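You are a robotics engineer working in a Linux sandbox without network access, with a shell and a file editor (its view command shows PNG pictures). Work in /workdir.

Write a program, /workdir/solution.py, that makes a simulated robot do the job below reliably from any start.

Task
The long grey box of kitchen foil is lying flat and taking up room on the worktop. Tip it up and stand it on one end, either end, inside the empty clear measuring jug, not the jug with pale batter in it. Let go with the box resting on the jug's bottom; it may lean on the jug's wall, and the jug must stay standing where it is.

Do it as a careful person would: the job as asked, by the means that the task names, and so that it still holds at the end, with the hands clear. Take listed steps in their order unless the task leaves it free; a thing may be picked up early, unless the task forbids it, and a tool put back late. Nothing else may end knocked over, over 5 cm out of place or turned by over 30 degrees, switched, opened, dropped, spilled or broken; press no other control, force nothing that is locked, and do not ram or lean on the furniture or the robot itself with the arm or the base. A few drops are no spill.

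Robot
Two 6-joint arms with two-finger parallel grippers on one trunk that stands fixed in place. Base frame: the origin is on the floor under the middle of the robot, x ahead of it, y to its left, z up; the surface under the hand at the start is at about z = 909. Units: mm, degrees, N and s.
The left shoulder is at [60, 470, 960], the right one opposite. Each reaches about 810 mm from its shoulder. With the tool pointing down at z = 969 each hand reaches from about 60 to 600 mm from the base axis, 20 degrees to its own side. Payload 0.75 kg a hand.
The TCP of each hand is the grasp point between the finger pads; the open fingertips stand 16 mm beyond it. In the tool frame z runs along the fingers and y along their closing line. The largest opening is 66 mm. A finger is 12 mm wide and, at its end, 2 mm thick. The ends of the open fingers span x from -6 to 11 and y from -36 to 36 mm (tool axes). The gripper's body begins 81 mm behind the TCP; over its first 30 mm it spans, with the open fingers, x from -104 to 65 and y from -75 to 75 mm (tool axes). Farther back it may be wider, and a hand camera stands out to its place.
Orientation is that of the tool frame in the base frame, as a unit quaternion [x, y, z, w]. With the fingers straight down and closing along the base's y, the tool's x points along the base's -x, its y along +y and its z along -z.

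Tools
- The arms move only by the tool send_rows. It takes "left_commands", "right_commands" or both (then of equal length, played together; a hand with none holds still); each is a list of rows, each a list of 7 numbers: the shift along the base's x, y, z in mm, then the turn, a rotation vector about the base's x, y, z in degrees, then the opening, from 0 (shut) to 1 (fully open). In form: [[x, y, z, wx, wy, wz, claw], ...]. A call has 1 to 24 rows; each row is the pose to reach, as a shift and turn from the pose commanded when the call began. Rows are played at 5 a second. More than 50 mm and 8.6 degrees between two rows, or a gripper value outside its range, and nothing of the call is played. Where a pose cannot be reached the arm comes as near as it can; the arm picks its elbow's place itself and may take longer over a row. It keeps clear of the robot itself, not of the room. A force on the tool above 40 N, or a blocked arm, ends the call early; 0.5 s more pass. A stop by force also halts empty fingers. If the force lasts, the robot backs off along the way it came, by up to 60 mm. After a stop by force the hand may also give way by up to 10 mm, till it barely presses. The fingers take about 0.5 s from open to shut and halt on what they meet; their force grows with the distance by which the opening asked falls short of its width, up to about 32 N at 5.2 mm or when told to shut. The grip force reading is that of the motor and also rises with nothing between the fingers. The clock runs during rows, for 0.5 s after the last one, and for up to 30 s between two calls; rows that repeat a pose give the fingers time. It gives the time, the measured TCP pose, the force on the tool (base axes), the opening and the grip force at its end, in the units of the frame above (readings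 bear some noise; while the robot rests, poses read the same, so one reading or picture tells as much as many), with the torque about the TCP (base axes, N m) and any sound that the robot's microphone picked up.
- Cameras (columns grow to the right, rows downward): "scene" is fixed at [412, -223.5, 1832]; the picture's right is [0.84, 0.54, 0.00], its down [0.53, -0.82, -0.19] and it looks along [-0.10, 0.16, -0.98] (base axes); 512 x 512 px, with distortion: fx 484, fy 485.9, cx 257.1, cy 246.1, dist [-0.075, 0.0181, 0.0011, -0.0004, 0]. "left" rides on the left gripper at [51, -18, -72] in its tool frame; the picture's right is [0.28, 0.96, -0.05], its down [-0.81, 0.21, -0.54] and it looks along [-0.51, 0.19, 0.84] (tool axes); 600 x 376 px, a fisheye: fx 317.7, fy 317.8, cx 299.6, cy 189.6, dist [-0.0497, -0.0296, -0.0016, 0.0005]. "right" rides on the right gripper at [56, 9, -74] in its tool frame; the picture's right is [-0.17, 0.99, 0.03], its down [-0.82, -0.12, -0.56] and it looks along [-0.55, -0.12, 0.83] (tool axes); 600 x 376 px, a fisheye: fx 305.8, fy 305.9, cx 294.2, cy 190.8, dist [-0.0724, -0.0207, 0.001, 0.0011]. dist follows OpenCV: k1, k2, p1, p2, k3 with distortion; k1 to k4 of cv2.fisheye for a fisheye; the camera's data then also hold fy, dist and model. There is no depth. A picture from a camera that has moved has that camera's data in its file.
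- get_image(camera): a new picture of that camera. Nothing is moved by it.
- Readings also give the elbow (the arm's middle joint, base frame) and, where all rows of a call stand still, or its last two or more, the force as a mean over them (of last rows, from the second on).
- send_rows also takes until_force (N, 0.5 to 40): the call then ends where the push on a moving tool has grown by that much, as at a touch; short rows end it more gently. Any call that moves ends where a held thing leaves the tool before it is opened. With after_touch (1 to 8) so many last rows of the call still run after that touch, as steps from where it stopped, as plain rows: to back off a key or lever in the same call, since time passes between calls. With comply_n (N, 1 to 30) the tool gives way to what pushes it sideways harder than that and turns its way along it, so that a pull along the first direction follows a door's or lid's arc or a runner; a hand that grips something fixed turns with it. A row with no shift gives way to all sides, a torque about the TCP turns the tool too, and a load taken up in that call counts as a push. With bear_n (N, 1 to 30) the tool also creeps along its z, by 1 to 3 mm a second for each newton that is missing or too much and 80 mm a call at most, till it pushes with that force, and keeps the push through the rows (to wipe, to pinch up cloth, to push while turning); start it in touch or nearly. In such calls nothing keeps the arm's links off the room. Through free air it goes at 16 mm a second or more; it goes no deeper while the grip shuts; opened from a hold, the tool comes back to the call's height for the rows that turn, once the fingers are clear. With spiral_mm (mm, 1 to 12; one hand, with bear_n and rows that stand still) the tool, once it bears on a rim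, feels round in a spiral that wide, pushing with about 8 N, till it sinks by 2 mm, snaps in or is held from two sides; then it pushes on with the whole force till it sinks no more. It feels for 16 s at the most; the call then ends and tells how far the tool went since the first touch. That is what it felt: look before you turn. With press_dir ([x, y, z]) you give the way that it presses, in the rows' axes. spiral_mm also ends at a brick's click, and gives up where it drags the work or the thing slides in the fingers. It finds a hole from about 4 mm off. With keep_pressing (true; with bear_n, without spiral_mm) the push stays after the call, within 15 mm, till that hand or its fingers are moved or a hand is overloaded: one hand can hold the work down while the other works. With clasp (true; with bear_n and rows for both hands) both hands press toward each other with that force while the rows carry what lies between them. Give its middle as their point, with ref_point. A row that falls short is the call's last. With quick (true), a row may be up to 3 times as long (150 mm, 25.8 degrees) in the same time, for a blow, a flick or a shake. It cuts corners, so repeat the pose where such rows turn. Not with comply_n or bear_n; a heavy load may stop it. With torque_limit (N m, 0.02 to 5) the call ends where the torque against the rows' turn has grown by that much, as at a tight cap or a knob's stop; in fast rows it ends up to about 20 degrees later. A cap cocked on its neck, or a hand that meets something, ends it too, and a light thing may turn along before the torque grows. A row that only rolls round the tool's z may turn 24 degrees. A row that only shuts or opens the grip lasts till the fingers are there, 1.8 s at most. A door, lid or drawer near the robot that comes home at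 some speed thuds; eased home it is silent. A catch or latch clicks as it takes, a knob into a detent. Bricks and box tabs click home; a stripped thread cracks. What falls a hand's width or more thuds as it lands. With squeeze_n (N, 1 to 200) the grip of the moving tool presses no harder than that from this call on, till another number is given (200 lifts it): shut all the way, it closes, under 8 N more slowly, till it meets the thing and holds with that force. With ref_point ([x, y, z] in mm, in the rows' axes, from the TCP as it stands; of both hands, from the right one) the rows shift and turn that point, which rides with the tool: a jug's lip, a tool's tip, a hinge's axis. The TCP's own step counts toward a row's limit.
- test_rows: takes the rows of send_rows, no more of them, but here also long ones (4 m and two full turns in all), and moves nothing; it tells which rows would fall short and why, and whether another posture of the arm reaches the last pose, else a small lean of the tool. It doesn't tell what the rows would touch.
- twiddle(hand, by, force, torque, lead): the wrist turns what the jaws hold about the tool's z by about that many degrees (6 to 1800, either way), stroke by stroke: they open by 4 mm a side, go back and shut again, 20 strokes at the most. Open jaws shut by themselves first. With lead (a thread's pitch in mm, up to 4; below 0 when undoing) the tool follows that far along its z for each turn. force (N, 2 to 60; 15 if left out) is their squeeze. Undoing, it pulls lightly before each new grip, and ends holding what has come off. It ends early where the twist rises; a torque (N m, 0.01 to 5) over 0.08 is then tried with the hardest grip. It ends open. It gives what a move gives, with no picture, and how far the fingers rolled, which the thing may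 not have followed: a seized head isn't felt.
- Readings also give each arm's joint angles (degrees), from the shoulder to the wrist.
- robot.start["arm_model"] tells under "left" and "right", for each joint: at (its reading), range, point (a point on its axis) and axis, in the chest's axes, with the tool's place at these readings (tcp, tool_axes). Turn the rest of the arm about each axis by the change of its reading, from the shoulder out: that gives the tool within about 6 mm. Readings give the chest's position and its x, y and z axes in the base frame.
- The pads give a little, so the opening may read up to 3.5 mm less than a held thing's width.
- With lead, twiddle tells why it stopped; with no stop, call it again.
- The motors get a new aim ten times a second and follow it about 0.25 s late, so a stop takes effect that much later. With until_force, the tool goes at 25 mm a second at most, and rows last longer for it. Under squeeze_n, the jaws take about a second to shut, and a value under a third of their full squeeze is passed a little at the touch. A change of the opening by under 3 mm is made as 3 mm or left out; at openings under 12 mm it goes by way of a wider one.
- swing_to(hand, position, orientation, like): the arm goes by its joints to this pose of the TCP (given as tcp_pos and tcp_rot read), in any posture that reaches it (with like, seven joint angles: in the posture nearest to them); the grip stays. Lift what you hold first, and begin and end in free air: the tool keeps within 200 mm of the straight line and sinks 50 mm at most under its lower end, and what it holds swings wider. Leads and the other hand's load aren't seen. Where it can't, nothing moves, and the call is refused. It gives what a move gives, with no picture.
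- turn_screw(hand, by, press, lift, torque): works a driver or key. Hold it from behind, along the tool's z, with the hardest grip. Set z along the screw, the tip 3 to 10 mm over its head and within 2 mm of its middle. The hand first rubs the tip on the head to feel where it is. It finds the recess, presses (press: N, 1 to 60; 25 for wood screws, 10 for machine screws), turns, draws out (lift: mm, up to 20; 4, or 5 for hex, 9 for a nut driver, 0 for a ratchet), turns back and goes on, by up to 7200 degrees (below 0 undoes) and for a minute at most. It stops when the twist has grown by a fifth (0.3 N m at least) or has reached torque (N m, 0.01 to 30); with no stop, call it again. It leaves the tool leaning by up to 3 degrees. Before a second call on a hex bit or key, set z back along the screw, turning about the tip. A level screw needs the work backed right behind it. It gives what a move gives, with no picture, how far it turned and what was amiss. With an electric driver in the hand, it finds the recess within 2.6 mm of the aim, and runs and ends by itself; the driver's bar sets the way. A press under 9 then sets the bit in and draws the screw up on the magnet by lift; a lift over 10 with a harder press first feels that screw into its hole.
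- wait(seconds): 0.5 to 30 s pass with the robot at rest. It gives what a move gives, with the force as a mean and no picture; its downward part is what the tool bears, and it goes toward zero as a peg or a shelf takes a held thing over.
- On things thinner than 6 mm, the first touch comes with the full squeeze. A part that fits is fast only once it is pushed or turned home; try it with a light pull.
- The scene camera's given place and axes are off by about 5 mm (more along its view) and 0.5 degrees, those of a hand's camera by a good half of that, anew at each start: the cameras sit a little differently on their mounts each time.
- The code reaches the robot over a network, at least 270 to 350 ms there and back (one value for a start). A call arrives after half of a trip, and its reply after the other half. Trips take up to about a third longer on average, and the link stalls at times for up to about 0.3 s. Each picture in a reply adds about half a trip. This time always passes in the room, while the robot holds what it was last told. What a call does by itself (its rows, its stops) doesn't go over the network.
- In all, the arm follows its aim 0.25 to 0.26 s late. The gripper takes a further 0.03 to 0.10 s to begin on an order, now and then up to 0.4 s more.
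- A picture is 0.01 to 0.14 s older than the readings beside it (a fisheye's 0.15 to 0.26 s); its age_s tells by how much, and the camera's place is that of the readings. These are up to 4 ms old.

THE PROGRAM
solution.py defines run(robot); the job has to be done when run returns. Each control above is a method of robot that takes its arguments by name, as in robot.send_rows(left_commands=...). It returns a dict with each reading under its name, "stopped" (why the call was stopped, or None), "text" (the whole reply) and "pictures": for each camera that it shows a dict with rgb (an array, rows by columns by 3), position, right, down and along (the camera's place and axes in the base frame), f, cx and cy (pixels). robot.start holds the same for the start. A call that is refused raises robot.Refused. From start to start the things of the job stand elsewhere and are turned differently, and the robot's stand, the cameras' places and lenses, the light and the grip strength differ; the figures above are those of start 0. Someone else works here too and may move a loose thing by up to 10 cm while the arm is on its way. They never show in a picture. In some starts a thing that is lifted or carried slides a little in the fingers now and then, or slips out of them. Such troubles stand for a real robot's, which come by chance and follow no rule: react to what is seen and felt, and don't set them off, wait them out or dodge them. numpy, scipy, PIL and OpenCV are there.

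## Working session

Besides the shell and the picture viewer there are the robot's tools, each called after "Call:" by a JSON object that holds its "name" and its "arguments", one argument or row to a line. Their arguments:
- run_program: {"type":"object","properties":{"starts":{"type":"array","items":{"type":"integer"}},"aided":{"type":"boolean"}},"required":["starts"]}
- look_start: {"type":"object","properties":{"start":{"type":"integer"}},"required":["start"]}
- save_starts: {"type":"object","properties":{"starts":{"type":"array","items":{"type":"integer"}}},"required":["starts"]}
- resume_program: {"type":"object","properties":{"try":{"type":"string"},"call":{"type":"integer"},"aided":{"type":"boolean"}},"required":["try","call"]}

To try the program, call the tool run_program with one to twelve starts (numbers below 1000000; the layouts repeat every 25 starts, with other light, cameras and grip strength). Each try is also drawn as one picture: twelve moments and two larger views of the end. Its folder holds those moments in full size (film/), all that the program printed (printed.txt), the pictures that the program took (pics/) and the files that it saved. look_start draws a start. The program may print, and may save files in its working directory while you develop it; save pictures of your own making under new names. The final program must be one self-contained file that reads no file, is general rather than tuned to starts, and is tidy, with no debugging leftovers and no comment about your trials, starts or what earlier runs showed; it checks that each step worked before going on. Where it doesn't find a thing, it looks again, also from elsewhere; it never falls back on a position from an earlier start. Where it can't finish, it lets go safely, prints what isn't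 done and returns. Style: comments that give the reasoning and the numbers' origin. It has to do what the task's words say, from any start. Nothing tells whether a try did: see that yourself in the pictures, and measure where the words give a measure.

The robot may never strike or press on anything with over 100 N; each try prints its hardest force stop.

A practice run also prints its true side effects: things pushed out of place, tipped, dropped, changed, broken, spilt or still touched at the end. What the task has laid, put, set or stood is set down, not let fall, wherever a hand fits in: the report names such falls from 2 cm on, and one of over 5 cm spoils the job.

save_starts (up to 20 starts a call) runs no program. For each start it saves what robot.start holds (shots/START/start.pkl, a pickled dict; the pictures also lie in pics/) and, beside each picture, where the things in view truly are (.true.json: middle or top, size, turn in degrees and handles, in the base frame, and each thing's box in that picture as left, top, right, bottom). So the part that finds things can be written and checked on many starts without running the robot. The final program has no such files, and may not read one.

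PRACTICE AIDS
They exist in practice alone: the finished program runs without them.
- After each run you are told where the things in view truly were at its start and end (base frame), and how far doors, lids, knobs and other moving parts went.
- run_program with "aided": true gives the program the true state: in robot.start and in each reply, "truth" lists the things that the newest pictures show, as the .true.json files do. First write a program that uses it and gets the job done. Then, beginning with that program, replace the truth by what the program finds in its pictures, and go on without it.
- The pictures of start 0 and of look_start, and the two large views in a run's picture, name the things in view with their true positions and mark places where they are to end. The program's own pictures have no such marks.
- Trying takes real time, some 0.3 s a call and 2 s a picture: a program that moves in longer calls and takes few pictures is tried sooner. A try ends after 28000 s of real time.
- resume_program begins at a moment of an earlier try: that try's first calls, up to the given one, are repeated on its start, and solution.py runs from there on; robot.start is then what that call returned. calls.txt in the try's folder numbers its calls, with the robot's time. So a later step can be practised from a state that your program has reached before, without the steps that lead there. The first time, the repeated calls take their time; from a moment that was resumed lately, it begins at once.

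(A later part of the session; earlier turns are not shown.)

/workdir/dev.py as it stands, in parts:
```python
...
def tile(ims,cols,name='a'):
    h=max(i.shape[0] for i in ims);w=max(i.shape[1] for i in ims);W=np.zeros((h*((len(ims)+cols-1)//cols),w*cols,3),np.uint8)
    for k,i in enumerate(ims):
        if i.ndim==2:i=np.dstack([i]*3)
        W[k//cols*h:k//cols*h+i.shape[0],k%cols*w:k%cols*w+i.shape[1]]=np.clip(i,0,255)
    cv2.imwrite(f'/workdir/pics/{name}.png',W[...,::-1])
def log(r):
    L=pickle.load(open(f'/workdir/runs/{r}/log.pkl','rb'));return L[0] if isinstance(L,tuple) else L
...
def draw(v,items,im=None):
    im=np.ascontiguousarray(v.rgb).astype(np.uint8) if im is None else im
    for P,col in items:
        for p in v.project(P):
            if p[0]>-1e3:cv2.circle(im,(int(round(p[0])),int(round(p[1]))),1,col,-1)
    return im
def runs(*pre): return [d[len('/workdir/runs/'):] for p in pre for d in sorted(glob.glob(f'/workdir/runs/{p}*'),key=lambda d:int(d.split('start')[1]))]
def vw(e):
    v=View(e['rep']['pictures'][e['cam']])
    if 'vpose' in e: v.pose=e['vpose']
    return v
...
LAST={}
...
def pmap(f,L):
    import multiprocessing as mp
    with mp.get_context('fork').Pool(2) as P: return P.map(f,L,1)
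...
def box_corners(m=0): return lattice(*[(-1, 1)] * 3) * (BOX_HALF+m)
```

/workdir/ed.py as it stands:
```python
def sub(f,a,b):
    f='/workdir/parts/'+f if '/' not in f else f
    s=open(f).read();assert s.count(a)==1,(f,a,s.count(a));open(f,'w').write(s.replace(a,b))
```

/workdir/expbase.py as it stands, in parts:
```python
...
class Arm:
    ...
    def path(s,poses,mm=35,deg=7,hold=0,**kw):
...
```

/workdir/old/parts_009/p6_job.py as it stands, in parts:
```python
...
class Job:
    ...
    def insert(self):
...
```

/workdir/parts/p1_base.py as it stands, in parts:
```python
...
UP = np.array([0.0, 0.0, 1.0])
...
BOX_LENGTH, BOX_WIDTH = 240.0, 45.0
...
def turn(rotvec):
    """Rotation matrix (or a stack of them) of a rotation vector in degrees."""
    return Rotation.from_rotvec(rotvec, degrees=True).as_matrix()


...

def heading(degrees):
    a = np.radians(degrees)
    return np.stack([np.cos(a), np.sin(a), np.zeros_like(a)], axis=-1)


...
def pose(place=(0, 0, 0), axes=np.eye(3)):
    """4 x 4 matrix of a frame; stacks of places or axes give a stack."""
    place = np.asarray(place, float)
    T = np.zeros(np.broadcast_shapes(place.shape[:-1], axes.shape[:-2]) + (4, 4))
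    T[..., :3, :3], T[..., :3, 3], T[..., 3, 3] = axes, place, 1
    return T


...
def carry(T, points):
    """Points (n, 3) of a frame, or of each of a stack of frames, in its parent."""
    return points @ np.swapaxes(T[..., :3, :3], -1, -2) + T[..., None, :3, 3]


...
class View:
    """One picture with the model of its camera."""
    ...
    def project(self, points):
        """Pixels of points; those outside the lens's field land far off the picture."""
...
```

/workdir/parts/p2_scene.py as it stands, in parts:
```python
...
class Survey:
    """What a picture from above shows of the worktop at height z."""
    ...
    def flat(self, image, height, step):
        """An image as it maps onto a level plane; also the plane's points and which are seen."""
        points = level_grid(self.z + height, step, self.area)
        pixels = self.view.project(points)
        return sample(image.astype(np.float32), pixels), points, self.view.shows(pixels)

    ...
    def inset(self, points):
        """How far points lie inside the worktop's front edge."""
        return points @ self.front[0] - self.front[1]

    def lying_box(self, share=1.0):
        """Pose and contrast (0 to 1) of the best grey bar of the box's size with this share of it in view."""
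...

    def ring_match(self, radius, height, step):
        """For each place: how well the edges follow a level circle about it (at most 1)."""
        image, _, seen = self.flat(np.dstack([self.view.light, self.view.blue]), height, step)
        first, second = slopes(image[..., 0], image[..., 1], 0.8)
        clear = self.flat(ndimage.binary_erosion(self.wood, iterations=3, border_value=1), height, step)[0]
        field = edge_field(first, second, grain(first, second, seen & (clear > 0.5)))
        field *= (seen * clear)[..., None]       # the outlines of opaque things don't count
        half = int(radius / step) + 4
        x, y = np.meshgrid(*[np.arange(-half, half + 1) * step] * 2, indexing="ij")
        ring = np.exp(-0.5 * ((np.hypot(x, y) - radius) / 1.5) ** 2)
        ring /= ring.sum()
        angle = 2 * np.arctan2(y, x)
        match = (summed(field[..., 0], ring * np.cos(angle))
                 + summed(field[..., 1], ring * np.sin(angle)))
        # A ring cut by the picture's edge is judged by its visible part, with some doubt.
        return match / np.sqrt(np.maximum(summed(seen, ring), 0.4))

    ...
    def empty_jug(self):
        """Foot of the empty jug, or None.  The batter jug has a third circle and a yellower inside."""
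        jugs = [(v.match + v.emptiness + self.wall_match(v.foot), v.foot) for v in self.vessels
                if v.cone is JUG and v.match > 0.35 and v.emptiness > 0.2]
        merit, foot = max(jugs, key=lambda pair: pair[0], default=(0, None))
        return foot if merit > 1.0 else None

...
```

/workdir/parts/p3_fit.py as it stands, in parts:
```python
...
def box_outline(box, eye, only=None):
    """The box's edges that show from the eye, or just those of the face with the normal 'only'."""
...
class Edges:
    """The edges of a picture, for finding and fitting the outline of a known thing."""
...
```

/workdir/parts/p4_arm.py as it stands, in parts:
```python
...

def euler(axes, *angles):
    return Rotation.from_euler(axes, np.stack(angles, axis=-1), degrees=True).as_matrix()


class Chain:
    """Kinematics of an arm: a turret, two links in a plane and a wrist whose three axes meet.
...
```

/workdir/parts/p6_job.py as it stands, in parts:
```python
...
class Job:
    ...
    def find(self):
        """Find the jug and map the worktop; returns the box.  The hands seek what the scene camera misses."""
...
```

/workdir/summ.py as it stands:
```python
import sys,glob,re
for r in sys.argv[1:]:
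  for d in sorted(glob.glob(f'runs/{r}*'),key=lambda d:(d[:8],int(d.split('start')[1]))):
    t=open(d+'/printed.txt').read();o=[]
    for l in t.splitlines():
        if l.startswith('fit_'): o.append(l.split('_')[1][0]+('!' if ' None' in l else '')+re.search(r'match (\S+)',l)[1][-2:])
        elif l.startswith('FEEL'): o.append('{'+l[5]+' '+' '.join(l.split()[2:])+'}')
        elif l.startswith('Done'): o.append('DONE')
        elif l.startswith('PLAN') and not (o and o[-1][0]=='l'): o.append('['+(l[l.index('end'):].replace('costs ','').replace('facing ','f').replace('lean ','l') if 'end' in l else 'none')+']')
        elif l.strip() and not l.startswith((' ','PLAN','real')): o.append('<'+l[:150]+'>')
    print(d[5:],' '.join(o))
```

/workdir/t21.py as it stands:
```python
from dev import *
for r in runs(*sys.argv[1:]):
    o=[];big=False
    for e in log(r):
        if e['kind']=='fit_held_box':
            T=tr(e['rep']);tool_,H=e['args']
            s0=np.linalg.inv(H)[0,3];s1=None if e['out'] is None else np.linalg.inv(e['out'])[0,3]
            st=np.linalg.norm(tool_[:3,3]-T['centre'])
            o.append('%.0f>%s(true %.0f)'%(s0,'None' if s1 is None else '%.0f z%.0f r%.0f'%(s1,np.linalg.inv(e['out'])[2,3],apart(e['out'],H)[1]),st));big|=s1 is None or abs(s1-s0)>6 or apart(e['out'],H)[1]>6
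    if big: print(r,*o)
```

Call:
{"name": "run_program", "arguments": {
  "starts": [39,40,41,42,43,44,50,51,52,53,54,55],
  "aided": true
}}

```text
start 39: the program ran to its end; ended at 76 s after 46 calls; force stops 0; side effects: none; picture: runs/016_start39/film.png
truly, at the start (base frame, mm): kitchen foil box middle [431.0, -319.0, 941.0], turned 101.0 degrees; measuring jug top [469.0, -14.0, 923.0], turned 85.0 degrees; stock cubes box middle [421.0, -577.0, 944.0], turned 111.0 degrees; batter jug middle [600.0, -458.0, 991.0], turned -95.0 degrees; tumbler middle [584.0, -310.0, 966.0], turned 141.0 degrees; orange half middle [551.0, -153.0, 936.0], turned 67.0 degrees; cereal bowl middle [713.0, 355.0, 951.0], turned 85.0 degrees; rice bowl middle [634.0, 216.0, 944.0], turned 111.0 degrees; measuring jug middle [470.0, 0.0, 991.0], turned 85.0 degrees; waffle iron switch middle [726.0, -501.0, 939.0], slid to -0.0 (shut 0.0, open 2.0)
truly, at the end (base frame, mm): kitchen foil box middle [471.0, -13.0, 1043.0], turned 65.0 degrees; measuring jug top [469.0, -14.0, 923.0], turned 85.0 degrees; stock cubes box middle [421.0, -577.0, 944.0], turned 111.0 degrees; batter jug middle [600.0, -458.0, 991.0], turned -95.0 degrees; tumbler middle [584.0, -310.0, 966.0], turned 141.0 degrees; side plate middle [605.0, -729.0, 931.0], turned 85.0 degrees; orange half middle [551.0, -153.0, 936.0], turned 67.0 degrees
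truly, parts that move: waffle iron switch slides from 0 (shut) to 2 (open) mm: -0 at the start, -0 to -0 on the way, -0 at the end; bowl cupboard left door turns from 0 (shut) to 100 (open) degrees: 0 at the start, 0 to 0 on the way, 0 at the end; preparation unit top drawer slides from 0 (shut) to 420 (open) mm: 0 at the start, 0 to 0 on the way, 0 at the end

start 40: the program ran to its end; ended at 81 s after 50 calls; force stops 0; side effects: none; picture: runs/016_start40/film.png
truly, at the start (base frame, mm): kitchen foil box middle [509.0, -239.0, 933.0], turned 91.0 degrees; measuring jug top [488.0, 68.0, 914.0], turned 96.0 degrees; empty drink can middle [261.0, -892.0, 969.0], turned 96.0 degrees; empty drink can middle [351.0, -882.0, 969.0], turned 136.0 degrees; measuring jug middle [486.0, 83.0, 983.0], turned 96.0 degrees; bread bin lid middle [394.0, -1092.0, 1029.0], turned to -0.0 degrees (shut 0.0, open 78.0); dessert spoon middle [658.0, 147.0, 916.0], turned 97.0 degrees; stock cubes box middle [560.0, -483.0, 935.0], turned 96.0 degrees; rice bowl middle [615.0, 284.0, 936.0], turned 127.0 degrees; orange half middle [669.0, 71.0, 928.0], turned 101.0 degrees
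truly, at the end (base frame, mm): kitchen foil box middle [488.0, 67.0, 1034.0], turned 120.0 degrees; measuring jug top [488.0, 68.0, 914.0], turned 96.0 degrees; stock cubes box middle [560.0, -483.0, 935.0], turned 96.0 degrees; cereal bowl middle [654.0, 479.0, 942.0], turned 96.0 degrees; rice bowl middle [615.0, 284.0, 936.0], turned 127.0 degrees; batter jug middle [704.0, -341.0, 983.0], turned -84.0 degrees
truly, parts that move: bread bin lid turns from 0 (shut) to 78 (open) degrees: -0 at the start, -0 to -0 on the way, -0 at the end; waffle iron switch slides from 0 (shut) to 2 (open) mm: -0 at the start, -0 to -0 on the way, -0 at the end; waffle iron lid turns from 0 (shut) to 102 (open) degrees: -0 at the start, -0 to -0 on the way, -0 at the end; preparation unit top drawer slides from 0 (shut) to 420 (open) mm: 0 at the start, 0 to 0 on the way, 0 at the end

start 41: the program ran to its end; ended at 84 s after 51 calls; force stops 0; side effects: none; picture: runs/016_start41/film.png
truly, at the start (base frame, mm): kitchen foil box middle [513.0, -321.0, 928.0], turned 102.0 degrees; measuring jug top [543.0, -13.0, 910.0], turned 83.0 degrees; measuring jug middle [545.0, 2.0, 978.0], turned 83.0 degrees; stock cubes box middle [472.0, -547.0, 931.0], turned 67.0 degrees; batter jug middle [663.0, -460.0, 978.0], turned -97.0 degrees
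truly, at the end (base frame, mm): kitchen foil box middle [543.0, -13.0, 1030.0], turned 64.0 degrees; measuring jug top [543.0, -13.0, 910.0], turned 83.0 degrees; stock cubes box middle [472.0, -547.0, 931.0], turned 67.0 degrees; batter jug middle [663.0, -460.0, 978.0], turned -97.0 degrees
truly, parts that move: waffle iron switch slides from 0 (shut) to 2 (open) mm: -0 at the start, -0 to -0 on the way, -0 at the end; bowl cupboard left door turns from 0 (shut) to 100 (open) degrees: 0 at the start, 0 to 0 on the way, 0 at the end; preparation unit top drawer slides from 0 (shut) to 420 (open) mm: 0 at the start, 0 to 0 on the way, 0 at the end

start 42: the program ran to its end; ended at 144 s after 85 calls; force stops 0; side effects: none; picture: runs/016_start42/film.png
truly, at the start (base frame, mm): kitchen foil box middle [459.0, -311.0, 935.0], turned 73.0 degrees; measuring jug top [504.0, -8.0, 916.0], turned 83.0 degrees; stock cubes box middle [427.0, -551.0, 937.0], turned 92.0 degrees; batter jug middle [623.0, -455.0, 985.0], turned -97.0 degrees; orange half middle [618.0, -181.0, 930.0], turned 126.0 degrees; tumbler middle [684.0, -303.0, 959.0], turned 93.0 degrees; measuring jug middle [506.0, 7.0, 985.0], turned 83.0 degrees; cereal bowl middle [759.0, 355.0, 944.0], turned 83.0 degrees
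truly, at the end (base frame, mm): kitchen foil box middle [508.0, 7.0, 1036.0], turned 68.0 degrees; measuring jug top [504.0, -8.0, 916.0], turned 83.0 degrees; stock cubes box middle [427.0, -551.0, 937.0], turned 92.0 degrees; batter jug middle [623.0, -455.0, 985.0], turned -97.0 degrees; tumbler middle [684.0, -303.0, 959.0], turned 93.0 degrees
truly, parts that move: waffle iron switch slides from 0 (shut) to 2 (open) mm: -0 at the start, -0 to -0 on the way, -0 at the end; bowl cupboard left door turns from 0 (shut) to 100 (open) degrees: 0 at the start, 0 to 0 on the way, 0 at the end; preparation unit top drawer slides from 0 (shut) to 420 (open) mm: 0 at the start, 0 to 0 on the way, 0 at the end

start 43: the program ran to its end; ended at 76 s after 48 calls; force stops 0; side effects: none; picture: runs/016_start43/film.png
truly, at the start (base frame, mm): kitchen foil box middle [518.0, -224.0, 934.0], turned 85.0 degrees; measuring jug top [542.0, 87.0, 915.0], turned 86.0 degrees; measuring jug middle [543.0, 102.0, 984.0], turned 86.0 degrees; stock cubes box middle [501.0, -452.0, 936.0], turned 122.0 degrees; orange half middle [622.0, -36.0, 929.0], turned 119.0 degrees; tumbler middle [648.0, -164.0, 960.0], turned 34.0 degrees; orange half middle [666.0, 61.0, 929.0], turned 63.0 degrees; batter jug middle [679.0, -354.0, 984.0], turned -94.0 degrees
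truly, at the end (base frame, mm): kitchen foil box middle [544.0, 87.0, 1035.0], turned 121.0 degrees; measuring jug top [542.0, 87.0, 915.0], turned 86.0 degrees; stock cubes box middle [501.0, -452.0, 936.0], turned 122.0 degrees; batter jug middle [679.0, -354.0, 984.0], turned -94.0 degrees; empty drink can middle [232.0, -822.0, 968.0], turned 126.0 degrees; empty drink can middle [143.0, -815.0, 968.0], turned 86.0 degrees
truly, parts that move: waffle iron switch slides from 0 (shut) to 2 (open) mm: -0 at the start, -0 to -0 on the way, -0 at the end; waffle iron lid turns from 0 (shut) to 102 (open) degrees: -0 at the start, -0 to -0 on the way, -0 at the end; preparation unit top drawer slides from 0 (shut) to 420 (open) mm: 0 at the start, 0 to 0 on the way, 0 at the end

start 44: the program ran to its end; ended at 77 s after 46 calls; force stops 0; side effects: none; picture: runs/016_start44/film.png
truly, at the start (base frame, mm): kitchen foil box middle [524.0, -296.0, 926.0], turned 87.0 degrees; measuring jug top [535.0, 13.0, 907.0], turned 87.0 degrees; measuring jug middle [536.0, 28.0, 976.0], turned 87.0 degrees; stock cubes box middle [507.0, -549.0, 928.0], turned 57.0 degrees; dessert spoon middle [697.0, 106.0, 909.0], turned 89.0 degrees; batter jug middle [679.0, -426.0, 976.0], turned -93.0 degrees
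truly, at the end (base frame, mm): kitchen foil box middle [534.0, 14.0, 1028.0], turned 157.0 degrees; measuring jug top [535.0, 13.0, 907.0], turned 87.0 degrees; stock cubes box middle [507.0, -549.0, 928.0], turned 57.0 degrees; batter jug middle [679.0, -426.0, 976.0], turned -93.0 degrees
truly, parts that move: waffle iron switch slides from 0 (shut) to 2 (open) mm: -0 at the start, -0 to -0 on the way, -0 at the end; bowl cupboard left door turns from 0 (shut) to 100 (open) degrees: 0 at the start, 0 to 0 on the way, 0 at the end; preparation unit top drawer slides from 0 (shut) to 420 (open) mm: 0 at the start, 0 to 0 on the way, 0 at the end

start 50: the program ran to its end; ended at 107 s after 66 calls; force stops 0; side effects: none; picture: runs/016_start50/film.png
truly, at the start (base frame, mm): kitchen foil box middle [429.0, -262.0, 931.0], turned 80.0 degrees; measuring jug top [422.0, 51.0, 913.0], turned 90.0 degrees; tumbler middle [552.0, -219.0, 958.0], turned 112.0 degrees; cereal bowl middle [632.0, 440.0, 940.0], turned 90.0 degrees; rice bowl middle [544.0, 268.0, 934.0], turned 93.0 degrees; batter jug middle [591.0, -380.0, 981.0], turned -90.0 degrees; stock cubes box middle [421.0, -494.0, 934.0], turned 53.0 degrees; orange half middle [573.0, -102.0, 926.0], turned 137.0 degrees; measuring jug middle [422.0, 65.0, 981.0], turned 90.0 degrees; orange half middle [604.0, 18.0, 926.0], turned 44.0 degrees; dessert spoon middle [591.0, 114.0, 915.0], turned 54.0 degrees
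truly, at the end (base frame, mm): kitchen foil box middle [413.0, 43.0, 1033.0], turned -1.0 degrees; measuring jug top [422.0, 51.0, 913.0], turned 90.0 degrees; stock cubes box middle [421.0, -494.0, 934.0], turned 53.0 degrees; batter jug middle [591.0, -380.0, 981.0], turned -90.0 degrees; rice bowl middle [544.0, 268.0, 934.0], turned 93.0 degrees; cereal bowl middle [632.0, 440.0, 940.0], turned 90.0 degrees; tumbler middle [552.0, -219.0, 958.0], turned 112.0 degrees; side plate middle [620.0, -650.0, 921.0], turned 90.0 degrees
truly, parts that move: waffle iron switch slides from 0 (shut) to 2 (open) mm: -0 at the start, -0 to -0 on the way, -0 at the end; waffle iron lid turns from 0 (shut) to 102 (open) degrees: -0 at the start, -0 to -0 on the way, -0 at the end; preparation unit top drawer slides from 0 (shut) to 420 (open) mm: 0 at the start, 0 to 0 on the way, 0 at the end

start 51: the program ran to its end; ended at 73 s after 46 calls; force stops 0; side effects: none; picture: runs/016_start51/film.png
truly, at the start (base frame, mm): kitchen foil box middle [491.0, -300.0, 937.0], turned 85.0 degrees; measuring jug top [492.0, -9.0, 918.0], turned 89.0 degrees; stock cubes box middle [477.0, -548.0, 939.0], turned 117.0 degrees; batter jug middle [653.0, -443.0, 987.0], turned -91.0 degrees; tumbler middle [588.0, -248.0, 967.0], turned 70.0 degrees; cereal bowl middle [710.0, 376.0, 946.0], turned 89.0 degrees; waffle iron switch middle [782.0, -477.0, 934.0], slid to -0.0 (shut 0.0, open 2.0); orange half middle [671.0, -146.0, 932.0], turned 85.0 degrees; measuring jug middle [492.0, 5.0, 987.0], turned 89.0 degrees; side plate middle [677.0, -713.0, 926.0], turned 89.0 degrees; preparation unit top drawer middle [546.0, 219.0, 766.0], slid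 to 0.0 (shut 0.0, open 420.0)
truly, at the end (base frame, mm): kitchen foil box middle [494.0, -14.0, 1038.0], turned -165.0 degrees; measuring jug top [492.0, -9.0, 918.0], turned 89.0 degrees; stock cubes box middle [477.0, -548.0, 939.0], turned 117.0 degrees; batter jug middle [653.0, -443.0, 987.0], turned -91.0 degrees; tumbler middle [588.0, -248.0, 967.0], turned 70.0 degrees
truly, parts that move: waffle iron switch slides from 0 (shut) to 2 (open) mm: -0 at the start, -0 to -0 on the way, -0 at the end; preparation unit top drawer slides from 0 (shut) to 420 (open) mm: 0 at the start, 0 to 0 on the way, 0 at the end; waffle iron lid turns from 0 (shut) to 102 (open) degrees: -0 at the start, -0 to -0 on the way, -0 at the end

start 52: the program ran to its end; ended at 77 s after 48 calls; force stops 0; side effects: none; picture: runs/016_start52/film.png
truly, at the start (base frame, mm): kitchen foil box middle [426.0, -270.0, 936.0], turned 71.0 degrees; measuring jug top [474.0, 26.0, 918.0], turned 84.0 degrees; measuring jug middle [475.0, 41.0, 986.0], turned 84.0 degrees; orange half middle [587.0, -108.0, 931.0], turned 47.0 degrees; tumbler middle [609.0, -274.0, 962.0], turned 35.0 degrees; stock cubes box middle [406.0, -511.0, 939.0], turned 108.0 degrees; batter jug middle [594.0, -420.0, 986.0], turned -96.0 degrees; dessert spoon middle [650.0, 127.0, 920.0], turned 72.0 degrees; orange half middle [670.0, -23.0, 931.0], turned 114.0 degrees
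truly, at the end (base frame, mm): kitchen foil box middle [471.0, 28.0, 1038.0], turned -16.0 degrees; measuring jug top [474.0, 26.0, 918.0], turned 84.0 degrees; stock cubes box middle [406.0, -511.0, 939.0], turned 108.0 degrees; batter jug middle [594.0, -420.0, 986.0], turned -96.0 degrees; tumbler middle [609.0, -274.0, 962.0], turned 35.0 degrees; side plate middle [594.0, -692.0, 925.0], turned 84.0 degrees; rice bowl middle [646.0, 253.0, 939.0], turned 100.0 degrees
truly, parts that move: waffle iron switch slides from 0 (shut) to 2 (open) mm: -0 at the start, -0 to -0 on the way, -0 at the end; bowl cupboard left door turns from 0 (shut) to 100 (open) degrees: 0 at the start, 0 to 0 on the way, 0 at the end; preparation unit top drawer slides from 0 (shut) to 420 (open) mm: 0 at the start, 0 to 0 on the way, 0 at the end

start 53: the program ran to its end; ended at 97 s after 58 calls; force stops 0; side effects: none; picture: runs/016_start53/film.png
truly, at the start (base frame, mm): kitchen foil box middle [443.0, -265.0, 930.0], turned 94.0 degrees; measuring jug top [426.0, 36.0, 911.0], turned 91.0 degrees; cereal bowl middle [626.0, 432.0, 939.0], turned 91.0 degrees; rice bowl middle [537.0, 236.0, 933.0], turned 139.0 degrees; stock cubes box middle [448.0, -520.0, 932.0], turned 72.0 degrees; batter jug middle [607.0, -389.0, 980.0], turned -89.0 degrees; orange half middle [559.0, -114.0, 925.0], turned 45.0 degrees; measuring jug middle [426.0, 51.0, 980.0], turned 91.0 degrees; tumbler middle [657.0, -202.0, 955.0], turned 139.0 degrees; preparation unit top drawer middle [469.0, 267.0, 759.0], slid to 0.0 (shut 0.0, open 420.0)
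truly, at the end (base frame, mm): kitchen foil box middle [429.0, 37.0, 1031.0], turned -63.0 degrees; measuring jug top [426.0, 36.0, 911.0], turned 91.0 degrees; stock cubes box middle [448.0, -520.0, 932.0], turned 72.0 degrees; batter jug middle [607.0, -389.0, 980.0], turned -89.0 degrees; cereal bowl middle [626.0, 432.0, 939.0], turned 91.0 degrees; rice bowl middle [537.0, 236.0, 933.0], turned 139.0 degrees; side plate middle [643.0, -658.0, 919.0], turned 91.0 degrees
truly, parts that move: preparation unit top drawer slides from 0 (shut) to 420 (open) mm: 0 at the start, 0 to 0 on the way, 0 at the end; waffle iron switch slides from 0 (shut) to 2 (open) mm: -0 at the start, -0 to -0 on the way, -0 at the end; waffle iron lid turns from 0 (shut) to 102 (open) degrees: -0 at the start, -0 to -0 on the way, -0 at the end

start 54: the program ran to its end; ended at 80 s after 50 calls; force stops 0; side effects: none; picture: runs/016_start54/film.png
truly, at the start (base frame, mm): kitchen foil box middle [460.0, -142.0, 936.0], turned 95.0 degrees; measuring jug top [444.0, 149.0, 918.0], turned 95.0 degrees; measuring jug middle [443.0, 164.0, 986.0], turned 95.0 degrees; orange half middle [563.0, 120.0, 931.0], turned 89.0 degrees; dessert spoon middle [603.0, 229.0, 920.0], turned 81.0 degrees; stock cubes box middle [489.0, -393.0, 939.0], turned 99.0 degrees; rice bowl middle [549.0, 378.0, 939.0], turned 50.0 degrees; tumbler middle [651.0, -57.0, 967.0], turned 50.0 degrees; orange half middle [643.0, 61.0, 931.0], turned 97.0 degrees; batter jug middle [654.0, -263.0, 986.0], turned -85.0 degrees
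truly, at the end (base frame, mm): kitchen foil box middle [443.0, 148.0, 1038.0], turned 37.0 degrees; stock cubes box middle [489.0, -393.0, 939.0], turned 99.0 degrees; rice bowl middle [549.0, 378.0, 939.0], turned 50.0 degrees; cereal bowl middle [617.0, 557.0, 946.0], turned 95.0 degrees; measuring jug middle [443.0, 164.0, 986.0], turned 95.0 degrees; empty drink can middle [293.0, -799.0, 975.0], turned 135.0 degrees; empty drink can middle [203.0, -808.0, 975.0], turned 95.0 degrees; dessert spoon middle [603.0, 229.0, 920.0], turned 81.0 degrees; batter jug middle [654.0, -263.0, 986.0], turned -85.0 degrees; preparation unit top drawer middle [472.0, 382.0, 766.0], slid to 0.0 (shut 0.0, open 420.0)
truly, parts that move: preparation unit top drawer slides from 0 (shut) to 420 (open) mm: 0 at the start, 0 to 0 on the way, 0 at the end; waffle iron switch slides from 0 (shut) to 2 (open) mm: -0 at the start, -0 to -0 on the way, -0 at the end; waffle iron lid turns from 0 (shut) to 102 (open) degrees: -0 at the start, -0 to -0 on the way, -0 at the end

start 55: the program ran to its end; ended at 51 s after 29 calls; force stops 0; side effects: none; picture: runs/016_start55/film.png
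truly, at the start (base frame, mm): kitchen foil box middle [501.0, -170.0, 933.0], turned 69.0 degrees; measuring jug top [512.0, 115.0, 915.0], turned 89.0 degrees; measuring jug middle [512.0, 129.0, 983.0], turned 89.0 degrees; stock cubes box middle [508.0, -436.0, 936.0], turned 116.0 degrees; tumbler middle [637.0, -139.0, 959.0], turned 141.0 degrees; orange half middle [636.0, 106.0, 928.0], turned 124.0 degrees; batter jug middle [670.0, -319.0, 983.0], turned -91.0 degrees; dessert spoon middle [680.0, 182.0, 917.0], turned 72.0 degrees
truly, at the end (base frame, mm): kitchen foil box middle [528.0, -48.0, 1031.0], turned -91.0 degrees; measuring jug top [512.0, 115.0, 915.0], turned 89.0 degrees; stock cubes box middle [508.0, -436.0, 936.0], turned 116.0 degrees; rice bowl middle [633.0, 367.0, 936.0], turned 102.0 degrees; empty drink can middle [248.0, -809.0, 968.0], turned 129.0 degrees; batter jug middle [670.0, -319.0, 983.0], turned -91.0 degrees; empty drink can middle [158.0, -806.0, 968.0], turned 89.0 degrees; measuring jug middle [512.0, 129.0, 983.0], turned 89.0 degrees
truly, parts that move: waffle iron switch slides from 0 (shut) to 2 (open) mm: -0 at the start, -0 to -0 on the way, -0 at the end
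```

```bash
cd /workdir && python summ.py 016 | sed 's/<ODD[^>]*>//g' | cut -c1-700; python t21.py 016; grep -v "err \[" runs/016_start55/printed.txt | tail -42 | cut -c1-260
```

```text
016_start39 [end 100 s 70 tilt 10 0.0 0.0 0.0 f67 l0] l93 l91 {F 9 8 8 9} h73 j52 h92 u62 u60 {F 9 5 9 11} u66 {T 8 9 1 1} u59 DONE
016_start40 [end -88 s 70 tilt 0 0.0 0.0 0.4 f23 l12] l96 l96 l96 {F 7 9 8 10} h94 j52 h97 u60 u58 {F 3 7 10 9 9} u51 {T 9 6 -1 1} u51 DONE
016_start41 [end 104 s 70 tilt 10 0.0 0.0 0.1 f64 l6] l94 l94 {F 9 9 10 7} h87 j56 h91 u55 u62 u58 {F 12 9 11 3 7} u65 u64 {T 7 7 2 0} u61 DONE
016_start42 [end 72 s 70 tilt 0 0.0 0.0 0.1 f66 l0] l95 l94 {F 9 8 7 8}  <Setback: a move of the right arm ended early (stopped in row 7 (right hand): the held thing left the tool; the commanded pose is now the measured one)> [end 72 s 70 tilt 0 0.0 0.0 0.1 f66 l0] l95 l95 {F 7 9 8 9}  <Setback: a move of the right arm ended early (stopped in row 6 (right hand): the held thing left the tool; the commanded pose is now the measured one)> [end 76 s 70 tilt 0 0.0 0.0 0.1 f66 l0] l95 l95 {F 8 9 10 7} h88 j59 h90 u58 u50 {F 12 10 8 10} u49 {T 9 8 4 -0 0} u50 DONE
016_start43 [end -96 s 70 tilt 0 0.0 0.0 1.3 f29 l18] l94 l93 l93 {F 10 6 9 8} h85 j62 h89 u52 u56 {F 11 6 8 6} u46 {T 16 7 0 -1} u51 DONE
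016_start44 [end 88 s 70 tilt 0 0.0 0.0 0.5 f66 l6] l95 l95 {F 6 9 9 9} h88 j62 h93 u65 u60 {F 10 7 10 8} u59 {T 8 10 2 0} u53 DONE
016_start50 [end -100 s 20 tilt 0 0.0 2.4 0.0 FETCH] l95 l95 {F 9 8 9 9} [end -100 s 70 tilt 0 0.0 0.0 0.2 f17 l6] l96 l91 l92 {F 10 9 6 7} h89 j52 h93 u54 u51 {F 12 9 4 8} u45 {T 8 10 -0 0} u43 DONE
016_start51 [end -96 s 70 tilt 0 0.0 0.1 0.2 f19 l0] l95 l93 {F 9 8 8 10} h84 j54 h91 u52 u47 {F 9 5 9 11} u46 {T 9 6 0 0} u52 DONE
016_start52 [end 72 s 70 tilt 20 0.3 0.2 0.2 f71 l6] l93 l93 {F 12 7 8 9} h77 j59 h87 u68 u62 {F 10 8 12 5 10} u72 {T 11 11 6 1 0} u66 DONE
016_start53 [end 96 s 70 tilt 0 0.0 0.0 0.3 f75 l0] l96 l!96 <Setback: the box is no longer where it was> [end -88 s 70 tilt 0 0.0 1.9 0.2 f17 l6] l97 l96 {F 6 8 8 9} h91 j62 h95 u55 u56 {F 8 10 6 9} u59 {T 9 9 3 1 -0} u56 DONE
016_start54 [end -84 s 70 tilt 0 0.0 0.0 0.7 f39 l12] l95 l94 l94 {F 9 8 7 9} h89 j50 h95 u58 u65 {F 9 7 10 8 9} u47 {T 10 8 1 0} u51 DONE
016_start55 [end -111 s 70 tilt 0 0.0 0.0 1.1 f33 l18] l96 l94 {F 8 9 6 8} h89 j59  <Setback: a move of the right arm ended early (stopped in row 5 (right hand): the held thing left the tool; the commanded pose is now the measured one)> u32 DONE
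016_start55 70>95 z12 r5(true 102)
  swing_to l n0 t4.1 [331.1, 468.6, 1166.0] [  0.2 -28.9  99.9   0.1  85.3   0.1] F [9.3, -1.1, 9.8] w 66.0  
  pic 0 scene ([501.0, -170.0, 933.0], 69.0, 0, [911.0, 956.0])
PLAN right [ 490.  -162.   932.5] jug [502. 124. 910.] t 0.3 end -111 s 70 tilt 0 costs 0.0 0.0 1.1 facing 33 lean 18
  swing_to r n0 t7.9 [462.4, -230.1, 1119.3] [ 30.8   7.8  71.6   0.   79.  -36.7] F [-12.6, -7.7, -8.5] w 66.0  
  send_rows r n4 t9.5 [465.3, -225.5, 1048.3] [ 31.1  13.2  76.1   0.   77.1 -37.3] F [3.1, 0.9, 7.3] w 66.0  
  pic 2 right ([501.0, -170.0, 933.0], 69.0, 0, [911.0, 956.0])
fit_lying_box [ 499.9 -174.6  935.2] [-0.  -0.  68.4] match 0.96 t 0.4
PLAN right [ 499.9 -174.6  935.2] jug [502.  124.  912.7] t 0.2 end -111 s 70 tilt 0 costs 0.0 0.0 1.1 facing 33 lean 18
  send_rows r n3 t12.1 [474.2, -239.3, 1028.0] [ 29.1  15.4  76.3   0.   77.6 -39. ] F [1.6, 1.7, 5.1] w 66.0  
  send_rows r n3 t13.6 [475.2, -240.3, 991.2] [ 28.9  18.9  77.8   0.   76.7 -39.8] F [-0.9, -0.3, 4.7] w 66.0  
  pic 6 right ([501.0, -170.0, 933.0], 69.0, 0, [911.0, 956.0])
fit_lying_box [ 498.8 -175.8  935.1] [-0.  -0.  68.7] match 0.94 t 0.5
PLAN right [ 498.8 -175.8  935.1] jug [502.  124.  912.6] t 0.2 end -111 s 70 tilt 0 costs 0.0 0.0 1.1 facing 33 lean 18
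  send_rows r n2 t16.0 [473.6, -241.2, 988.4] [ 28.9  19.   78.1   0.   76.9 -39.8] F [2.1, 2.1, 4.5] w 66.0  
  send_rows r n2 t17.2 [472.1, -241.2, 980.0] [ 29.   19.8  78.4   0.   77.  -39.8] F [-0.3, -1.0, 2.1] w 66.0  
  send_rows r n2 t18.4 [472.2, -241.1, 971.8] [ 29.   20.9  78.4   0.   77.  -39.8] F [-11.8, -5.6, -1.5] w 66.0  
  send_rows r n2 t19.7 [474.6, -239.8, 965.6] [ 29.   21.6  78.4   0.   76.4 -39.5] F [-8.1, -4.3, 0.3] w 66.0  
  send_rows r n2 t20.9 [474.0, -241.7, 957.3] [ 29.   22.6  78.3  -0.3  76.8 -39.5] F [-11.3, -5.9, -2.3] w 66.0  
FEEL False 8 9 6 8
  send_rows r n2 t22.1 [472.5, -241.2, 938.7] [ 29.   25.   78.2   0.1  77.1 -40.2] F [-12.8, -5.8, -1.5] w 66.0  
  send_rows r n3 t24.3 [472.7, -241.5, 938.7] [ 28.9  25.   78.2   0.2  77.1 -40.1] F [-4.9, -2.3, 2.8] w 43.9  
  pic 14 right ([500.0, -170.0, 933.0], 68.0, 0, [911.0, 956.0])
  send_rows r n20 t29.6 [539.0, -61.2, 1135.1] [ 57.5  36.7  58.8 -91.8  67.5 -84.2] F [8.8, 17.4, 0.1] w 45.5  
  pic 16 right ([541.0, -61.0, 1033.0], 171.0, 83, [911.0, 1155.0])
fit_held_box [-25.5   0.7   6.2] [-3.1 -3.6  0.3] match 0.89 t 0.9
  pic 18 scene ([541.0, -61.0, 1033.0], 171.0, 83, [911.0, 1155.0])
  swing_to l n0 t33.7 [308.2, 278.8, 1214.0] [ 30.9 -26.3  93.2  10.9  77.5  -7.9] F [-6.4, 5.5, -10.2] w 66.0  
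  wait r n0 t36.0 [539.0, -61.1, 1135.2] [ 57.5  36.7  58.8 -91.8  67.5 -84.3] F [10.8, 17.2, -1.1] w 45.2  
  pic 19 left ([541.0, -61.0, 1033.0], 172.0, 83, [911.0, 1155.0])
fit_jug [ 16.9 -19.   14.5] [-2.2 -1.9 -0.3] match 0.59 t 0.6
  send_rows r n10 t40.1 [506.2, -70.6, 1229.5] [  53.8   15.4   82.5 -115.    43.6  -61.2] F [3.4, 4.1, 2.4] w 0.0 stopped in row 5 (right hand): the held thing left the tool; the commanded pose is now the measured one {'stopped in row 5 (right hand)': 'the he
ODD ['time: 40.1', "right joints allow a turn about the tool's z of: [230.0, -110.0]", 'stopped in row 5 (right hand): the held thing left the tool; the commanded pose is now the measured one']
Setback: a move of the right arm ended early (stopped in row 5 (right hand): the held thing left the tool; the commanded pose is now the measured one)
  send_rows r n3 t41.9 [506.2, -70.6, 1229.3] [  53.8   15.4   82.5 -114.9   43.5  -61.2] F [3.8, 3.0, 2.2] w 65.6  
  send_rows r n9 t44.5 [380.6, -101.5, 1268.0] [  67.8   -2.2   98.3 -107.6   56.1  -70.3] F [7.8, 14.6, 4.5] w 65.6  
  swing_to r n0 t47.7 [332.2, -469.6, 1166.7] [  0.4 -29.  100.   -0.5  84.7  -0.2] F [10.0, 1.8, 7.9] w 65.6  
  pic 22 left ([528.0, -48.0, 1031.0], -91.0, 90, [911.0, 1151.0])
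fit_upright_box [-13.4 -23.6 -18.8] [-2.9 -7.8  3.5] match 0.32 t 1.2
  swing_to l n0 t51.1 [332.3, 467.9, 1166.5] [  0.3 -29.  100.    0.2  84.8  -0.4] F [9.2, -1.5, 7.6] w 66.0  
Done: the foil box stands in the empty jug.
real time 95
                                                                                                                                                                                                                                                                    
```

```bash
cd /workdir
cat > /tmp/a.py <<'EOF'
import sys; sys.path.insert(0,'/workdir')
from dev import *
L=log('016_start55');P=[e for e in L if e['kind']=='pic']
print([k for k in P[-1]['rep']])
ims=[vw(e).rgb for e in P[-4:]]
for r in ('015_start7','015_start13'):
    e=[e for e in log(r) if e['kind']=='pic' and e['cam']=='scene'][-1];ims.append(vw(e).rgb);S=Survey(vw(e),910.);print(r,S.lying_box()[0][:3,3],S.lying_box()[1])
tile([ims[0],ims[2],ims[3],ims[1],ims[4],ims[5]],3)
EOF
python /tmp/a.py; grep -h "n20 \|n19 \|n21 \|n22 " runs/01[2-6]*/printed.txt | grep -o " w [0-9.]*" | sort | uniq -c | tr '\n' ' '; grep -E "send_rows r n(19|2.|1.) " runs/015_start16/printed.txt | cut -c1-150 | head -4
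```

```text
['stopped', 'text', 'taken', 'truth', 'pictures']
015_start7 [286.  158.  932.5] 0.23770044219778266
015_start13 [ 278.  -314.   932.5] 0.39373738999736174
      1  w 0.0       1  w 0.9       1  w 3.0       3  w 43.7       7  w 43.8      13  w 43.9      10  w 44.0       5  w 44.1       2  w 44.8       1  w 45.0       1  w 45.2       1  w 45.5       1  w 45.6   send_rows r n19 t29.4 [496.6, -271.2, 1145.2] [  0.9   8.2 101.7  95.3  74.5  69.1] F [3.0, 1.6, 4.4] w 44.0  
  send_rows r n24 t46.1 [489.5, -222.9, 985.9] [24.2 22.4 74.7 14.9 75.7 99.4] F [-16.3, -7.1, -4.6] w 44.0  
  send_rows r n19 t85.7 [497.7, -271.1, 1141.3] [  1.    8.3 101.9  95.   74.1  69.4] F [4.9, 1.7, 2.5] w 44.0  
  send_rows r n24 t125.9 [503.6, -178.9, 1289.0] [ 18.1   2.4  79.3  76.7  45.4 102.3] F [16.5, 7.1, 6.2] w 44.0  
```

View /workdir/pics/a.png

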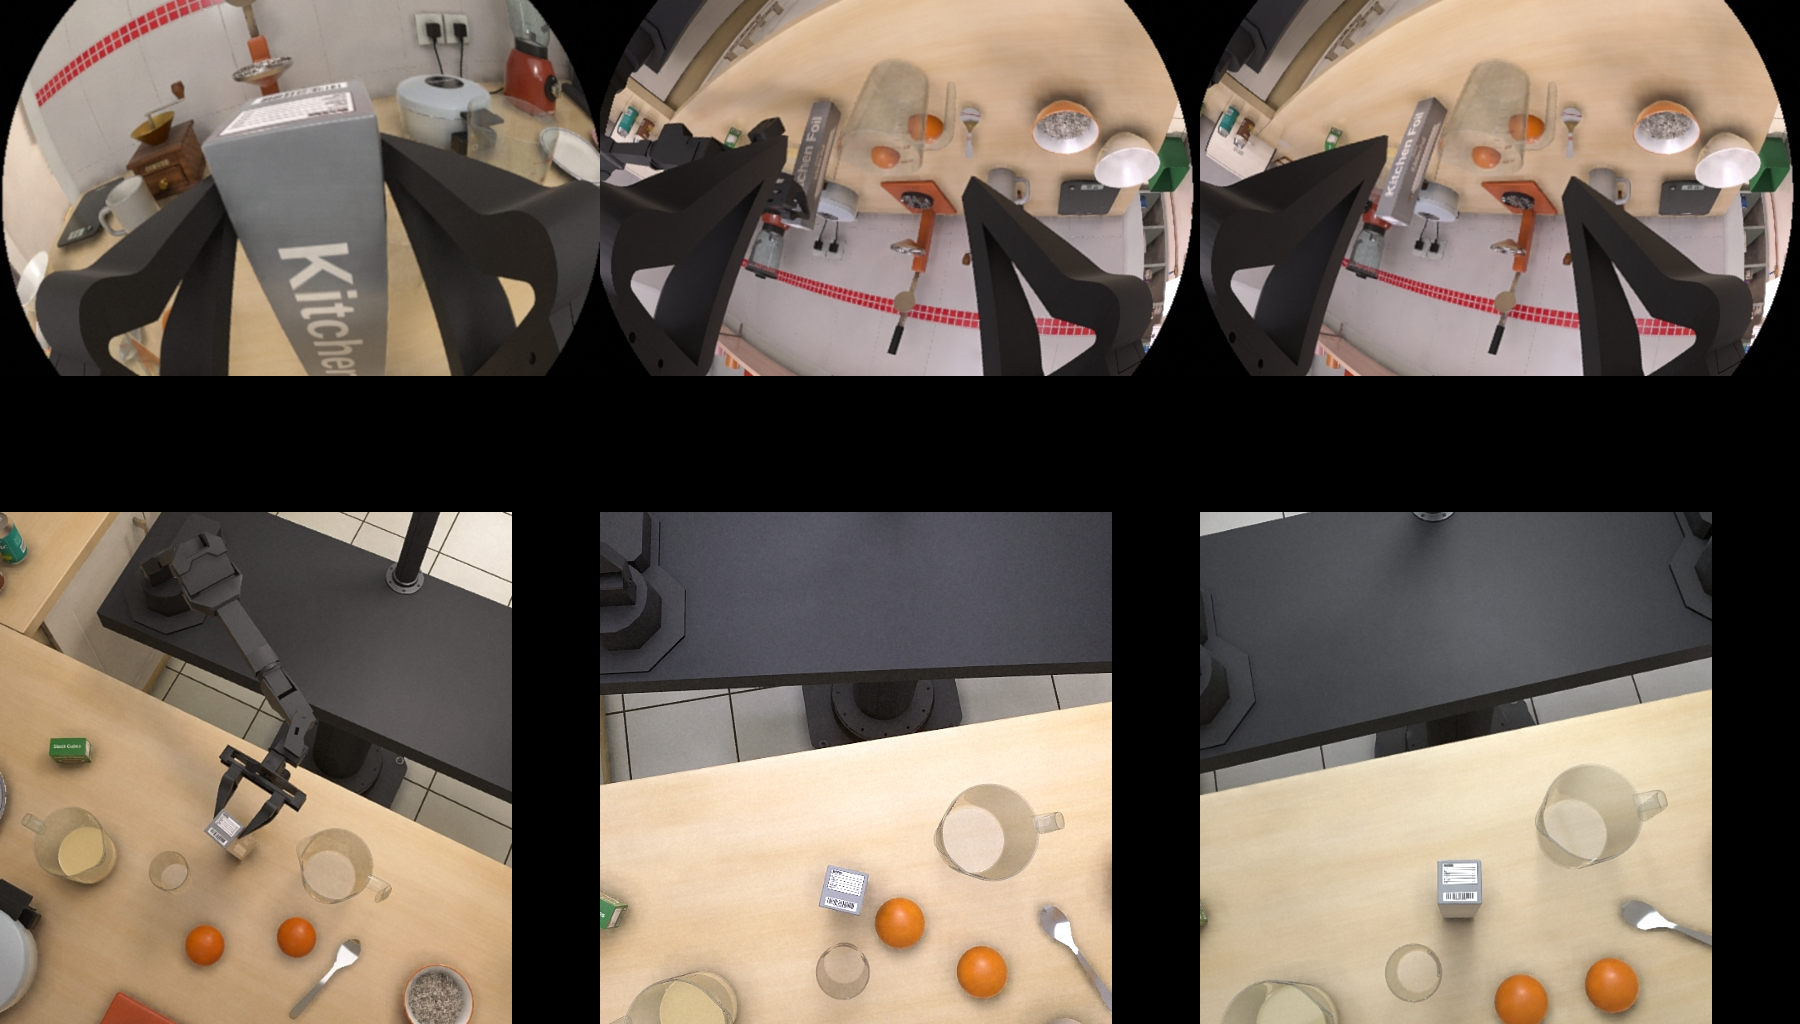

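```bash
cd /workdir && ls runs/016_start54/film; python - <<'EOF'
from ed import sub
sub('p4_arm.py','''def euler(axes, *angles):
    return Rotation.from_euler(axes, np.stack(angles, axis=-1), degrees=True).as_matrix()


''','')
sub('p1_base.py','''def heading(degrees):''','''def euler(axes, *angles):
    return Rotation.from_euler(axes, np.stack(angles, axis=-1), degrees=True).as_matrix()


def heading(degrees):''')
sub('p2_scene.py','''    def ring_match(''','''    def standing_box(self):
        """Pose of the box if it stands on one end, so that the other shows as a grey square; else None."""
        def place(x):
            return pose(x * (1, 1, 0) + (self.z + BOX_LENGTH / 2) * UP, turn(x * UP) @ turn((0, -90, 0)))
        grey, points, _ = self.flat(self.grey, BOX_LENGTH, BOX_WIDTH / 15)
        spots = ndimage.uniform_filter(grey, 15) - ndimage.uniform_filter(grey, 35) > 0.2
        tops = points[spots & (self.inset(points) > 0)]
        if not len(tops):
            return None
        guesses = np.array([(x, y, yaw) for x, y, _ in tops for yaw in range(0, 90, 10)])
        outline = box_outline(place(guesses[0]), self.view.eye, only=np.array([1, 0, 0]))
        x, match = Edges(self.view).find(outline, place, np.array([2000, 2000, 500]), guesses, blur=1.5)
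        return place(x) if match > 0.0 else None

    def ring_match(''')
EOF
cat > t23.py <<'EOF'
from dev import *
def one(r):
    L=log(r);es=[e for e in L if e['kind']=='pic' and e['cam']=='scene'];e=es[0];S=Survey(vw(e),910.);J=S.empty_jug();t=time.time();b=S.standing_box();neg=(0,None) if b is None else (LAST['m'],b[:2,3]);t=time.time()-t
    crop=lambda v,b:cv2.getRectSubPix(draw(v,[(carry(b,box_corners()[4:]),(255,0,0))]),(80,80),tuple(map(float,v.project(b[:3,3]+UP*120))))
    a=None if b is None else crop(S.view,b)
    f=sorted(glob.glob(f'runs/{r}/film/*'))[-1];p=dict(e['rep']['pictures']['scene']);p['rgb']=cv2.imread(f)[...,::-1]
    S=Survey(View(p),910.);b=S.standing_box();pos=(0,0) if b is None else (LAST['m'],np.linalg.norm((b[:3,3]-J)[:2]))
    return r,neg,pos,t,a,None if b is None else crop(S.view,b)
R=pmap(one,runs(*sys.argv[1:]))
N=sorted(R,key=lambda x:-x[1][0])[:14];print('neg',*['%s %.2f'%(x[0][:3]+x[0][9:],x[1][0]) for x in N])
P=sorted(R,key=lambda x:x[2][0]-(x[2][1]>30))[:14];print('pos',*['%s %.2f d%.0f'%(x[0][:3]+x[0][9:],*x[2]) for x in P]);print('t',max(x[3] for x in R),len(R),np.median([x[2] for x in R],axis=0))
z=np.zeros((80,80,3));tile([z if x[4] is None else x[4] for x in N]+[z if x[5] is None else x[5] for x in P],14)
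EOF
python -c "
import cv2,glob
for f in sorted(glob.glob('/workdir/runs/016_start54/film/*'))[-3:]: print(f,cv2.imread(f).shape)"
```

```text
00_0s.png
01_5s.png
02_16s.png
03_21s.png
04_27s.png
05_34s.png
06_43s.png
07_54s.png
08_59s.png
09_64s.png
10_76s.png
11_80s.png
/workdir/runs/016_start54/film/09_64s.png (400, 640, 3)
/workdir/runs/016_start54/film/10_76s.png (400, 640, 3)
/workdir/runs/016_start54/film/11_80s.png (400, 640, 3)
```

```bash
cd /workdir && python - <<'EOF'
from ed import sub
sub('/workdir/t23.py',"cv2.imread(f)[...,::-1]","cv2.resize(cv2.imread(f)[:,120:520,::-1],(512,512),interpolation=cv2.INTER_CUBIC)")
EOF
python t23.py 008 009 012 013 014 015 016; python -c "
import cv2;i=cv2.imread('/workdir/pics/a.png');cv2.imwrite('/workdir/pics/a.png',cv2.resize(i,None,fx=1.4,fy=1.4))"
```

```text
neg 01237 0.87 00916 0.83 01416 0.83 01516 0.83 00811 0.77 0086 0.77 0155 0.76 0145 0.76 0084 0.74 0134 0.73 01231 0.73 00929 0.73 01219 0.73 00919 0.73
pos 01233 0.71 d155 00917 0.88 d59 0084 0.91 d57 01513 0.96 d186 0157 0.98 d192 01655 0.98 d166 01642 0.79 d14 01639 0.79 d1 00918 0.84 d7 00930 0.85 d14 00810 0.86 d7 01318 0.88 d2 01516 0.89 d2 01519 0.90 d6
t 0.3981359004974365 64 [0.9 5.3]
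```

View /workdir/pics/a.png

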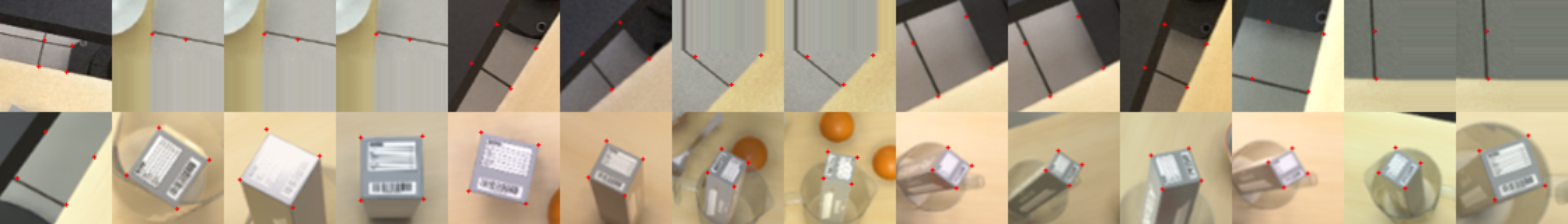

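```bash
cd /workdir && python - <<'EOF'
from ed import sub
sub('p2_scene.py','''        grey, points, _ = self.flat(self.grey, BOX_LENGTH, BOX_WIDTH / 15)
        spots = ndimage.uniform_filter(grey, 15) - ndimage.uniform_filter(grey, 35) > 0.2
        tops = points[spots & (self.inset(points) > 0)]
''','''        step = BOX_WIDTH / 15
        grey, points, seen = self.flat(self.grey, BOX_LENGTH, step)
        spots = ndimage.uniform_filter(grey, 15) - ndimage.uniform_filter(grey, 35) > 0.2
        # Floor tiles are grey squares too, but the box also hides the wood at its foot.
        hidden = ndimage.uniform_filter(self.flat(~self.bare | (self.light < -0.12), 0, step)[0], 15) > 0.5
        tops = points[spots & hidden & ndimage.minimum_filter(seen, 15) & (self.inset(points) > 0)]
''')
EOF
python t23.py 008 009 012 013 014 015 016; python -c "
import cv2;i=cv2.imread('/workdir/pics/a.png');cv2.imwrite('/workdir/pics/a.png',cv2.resize(i,None,fx=1.4,fy=1.4))"
```

```text
neg 01640 0.67 00934 0.64 01233 0.60 00933 0.60 01333 0.60 01229 0.59 00929 0.59 00914 0.58 01419 0.58 00919 0.58 01519 0.58 01219 0.58 0134 0.56 0084 0.56
pos 00917 0.38 d60 01233 0.59 d314 0084 0.91 d57 01513 0.96 d186 01655 0.96 d166 0157 0.96 d192 01235 0.67 d7 01639 0.78 d2 01642 0.79 d14 00918 0.85 d7 01516 0.86 d2 00916 0.88 d4 01318 0.88 d2 00930 0.89 d15
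t 0.13310956954956055 64 [0.9 5.3]
```

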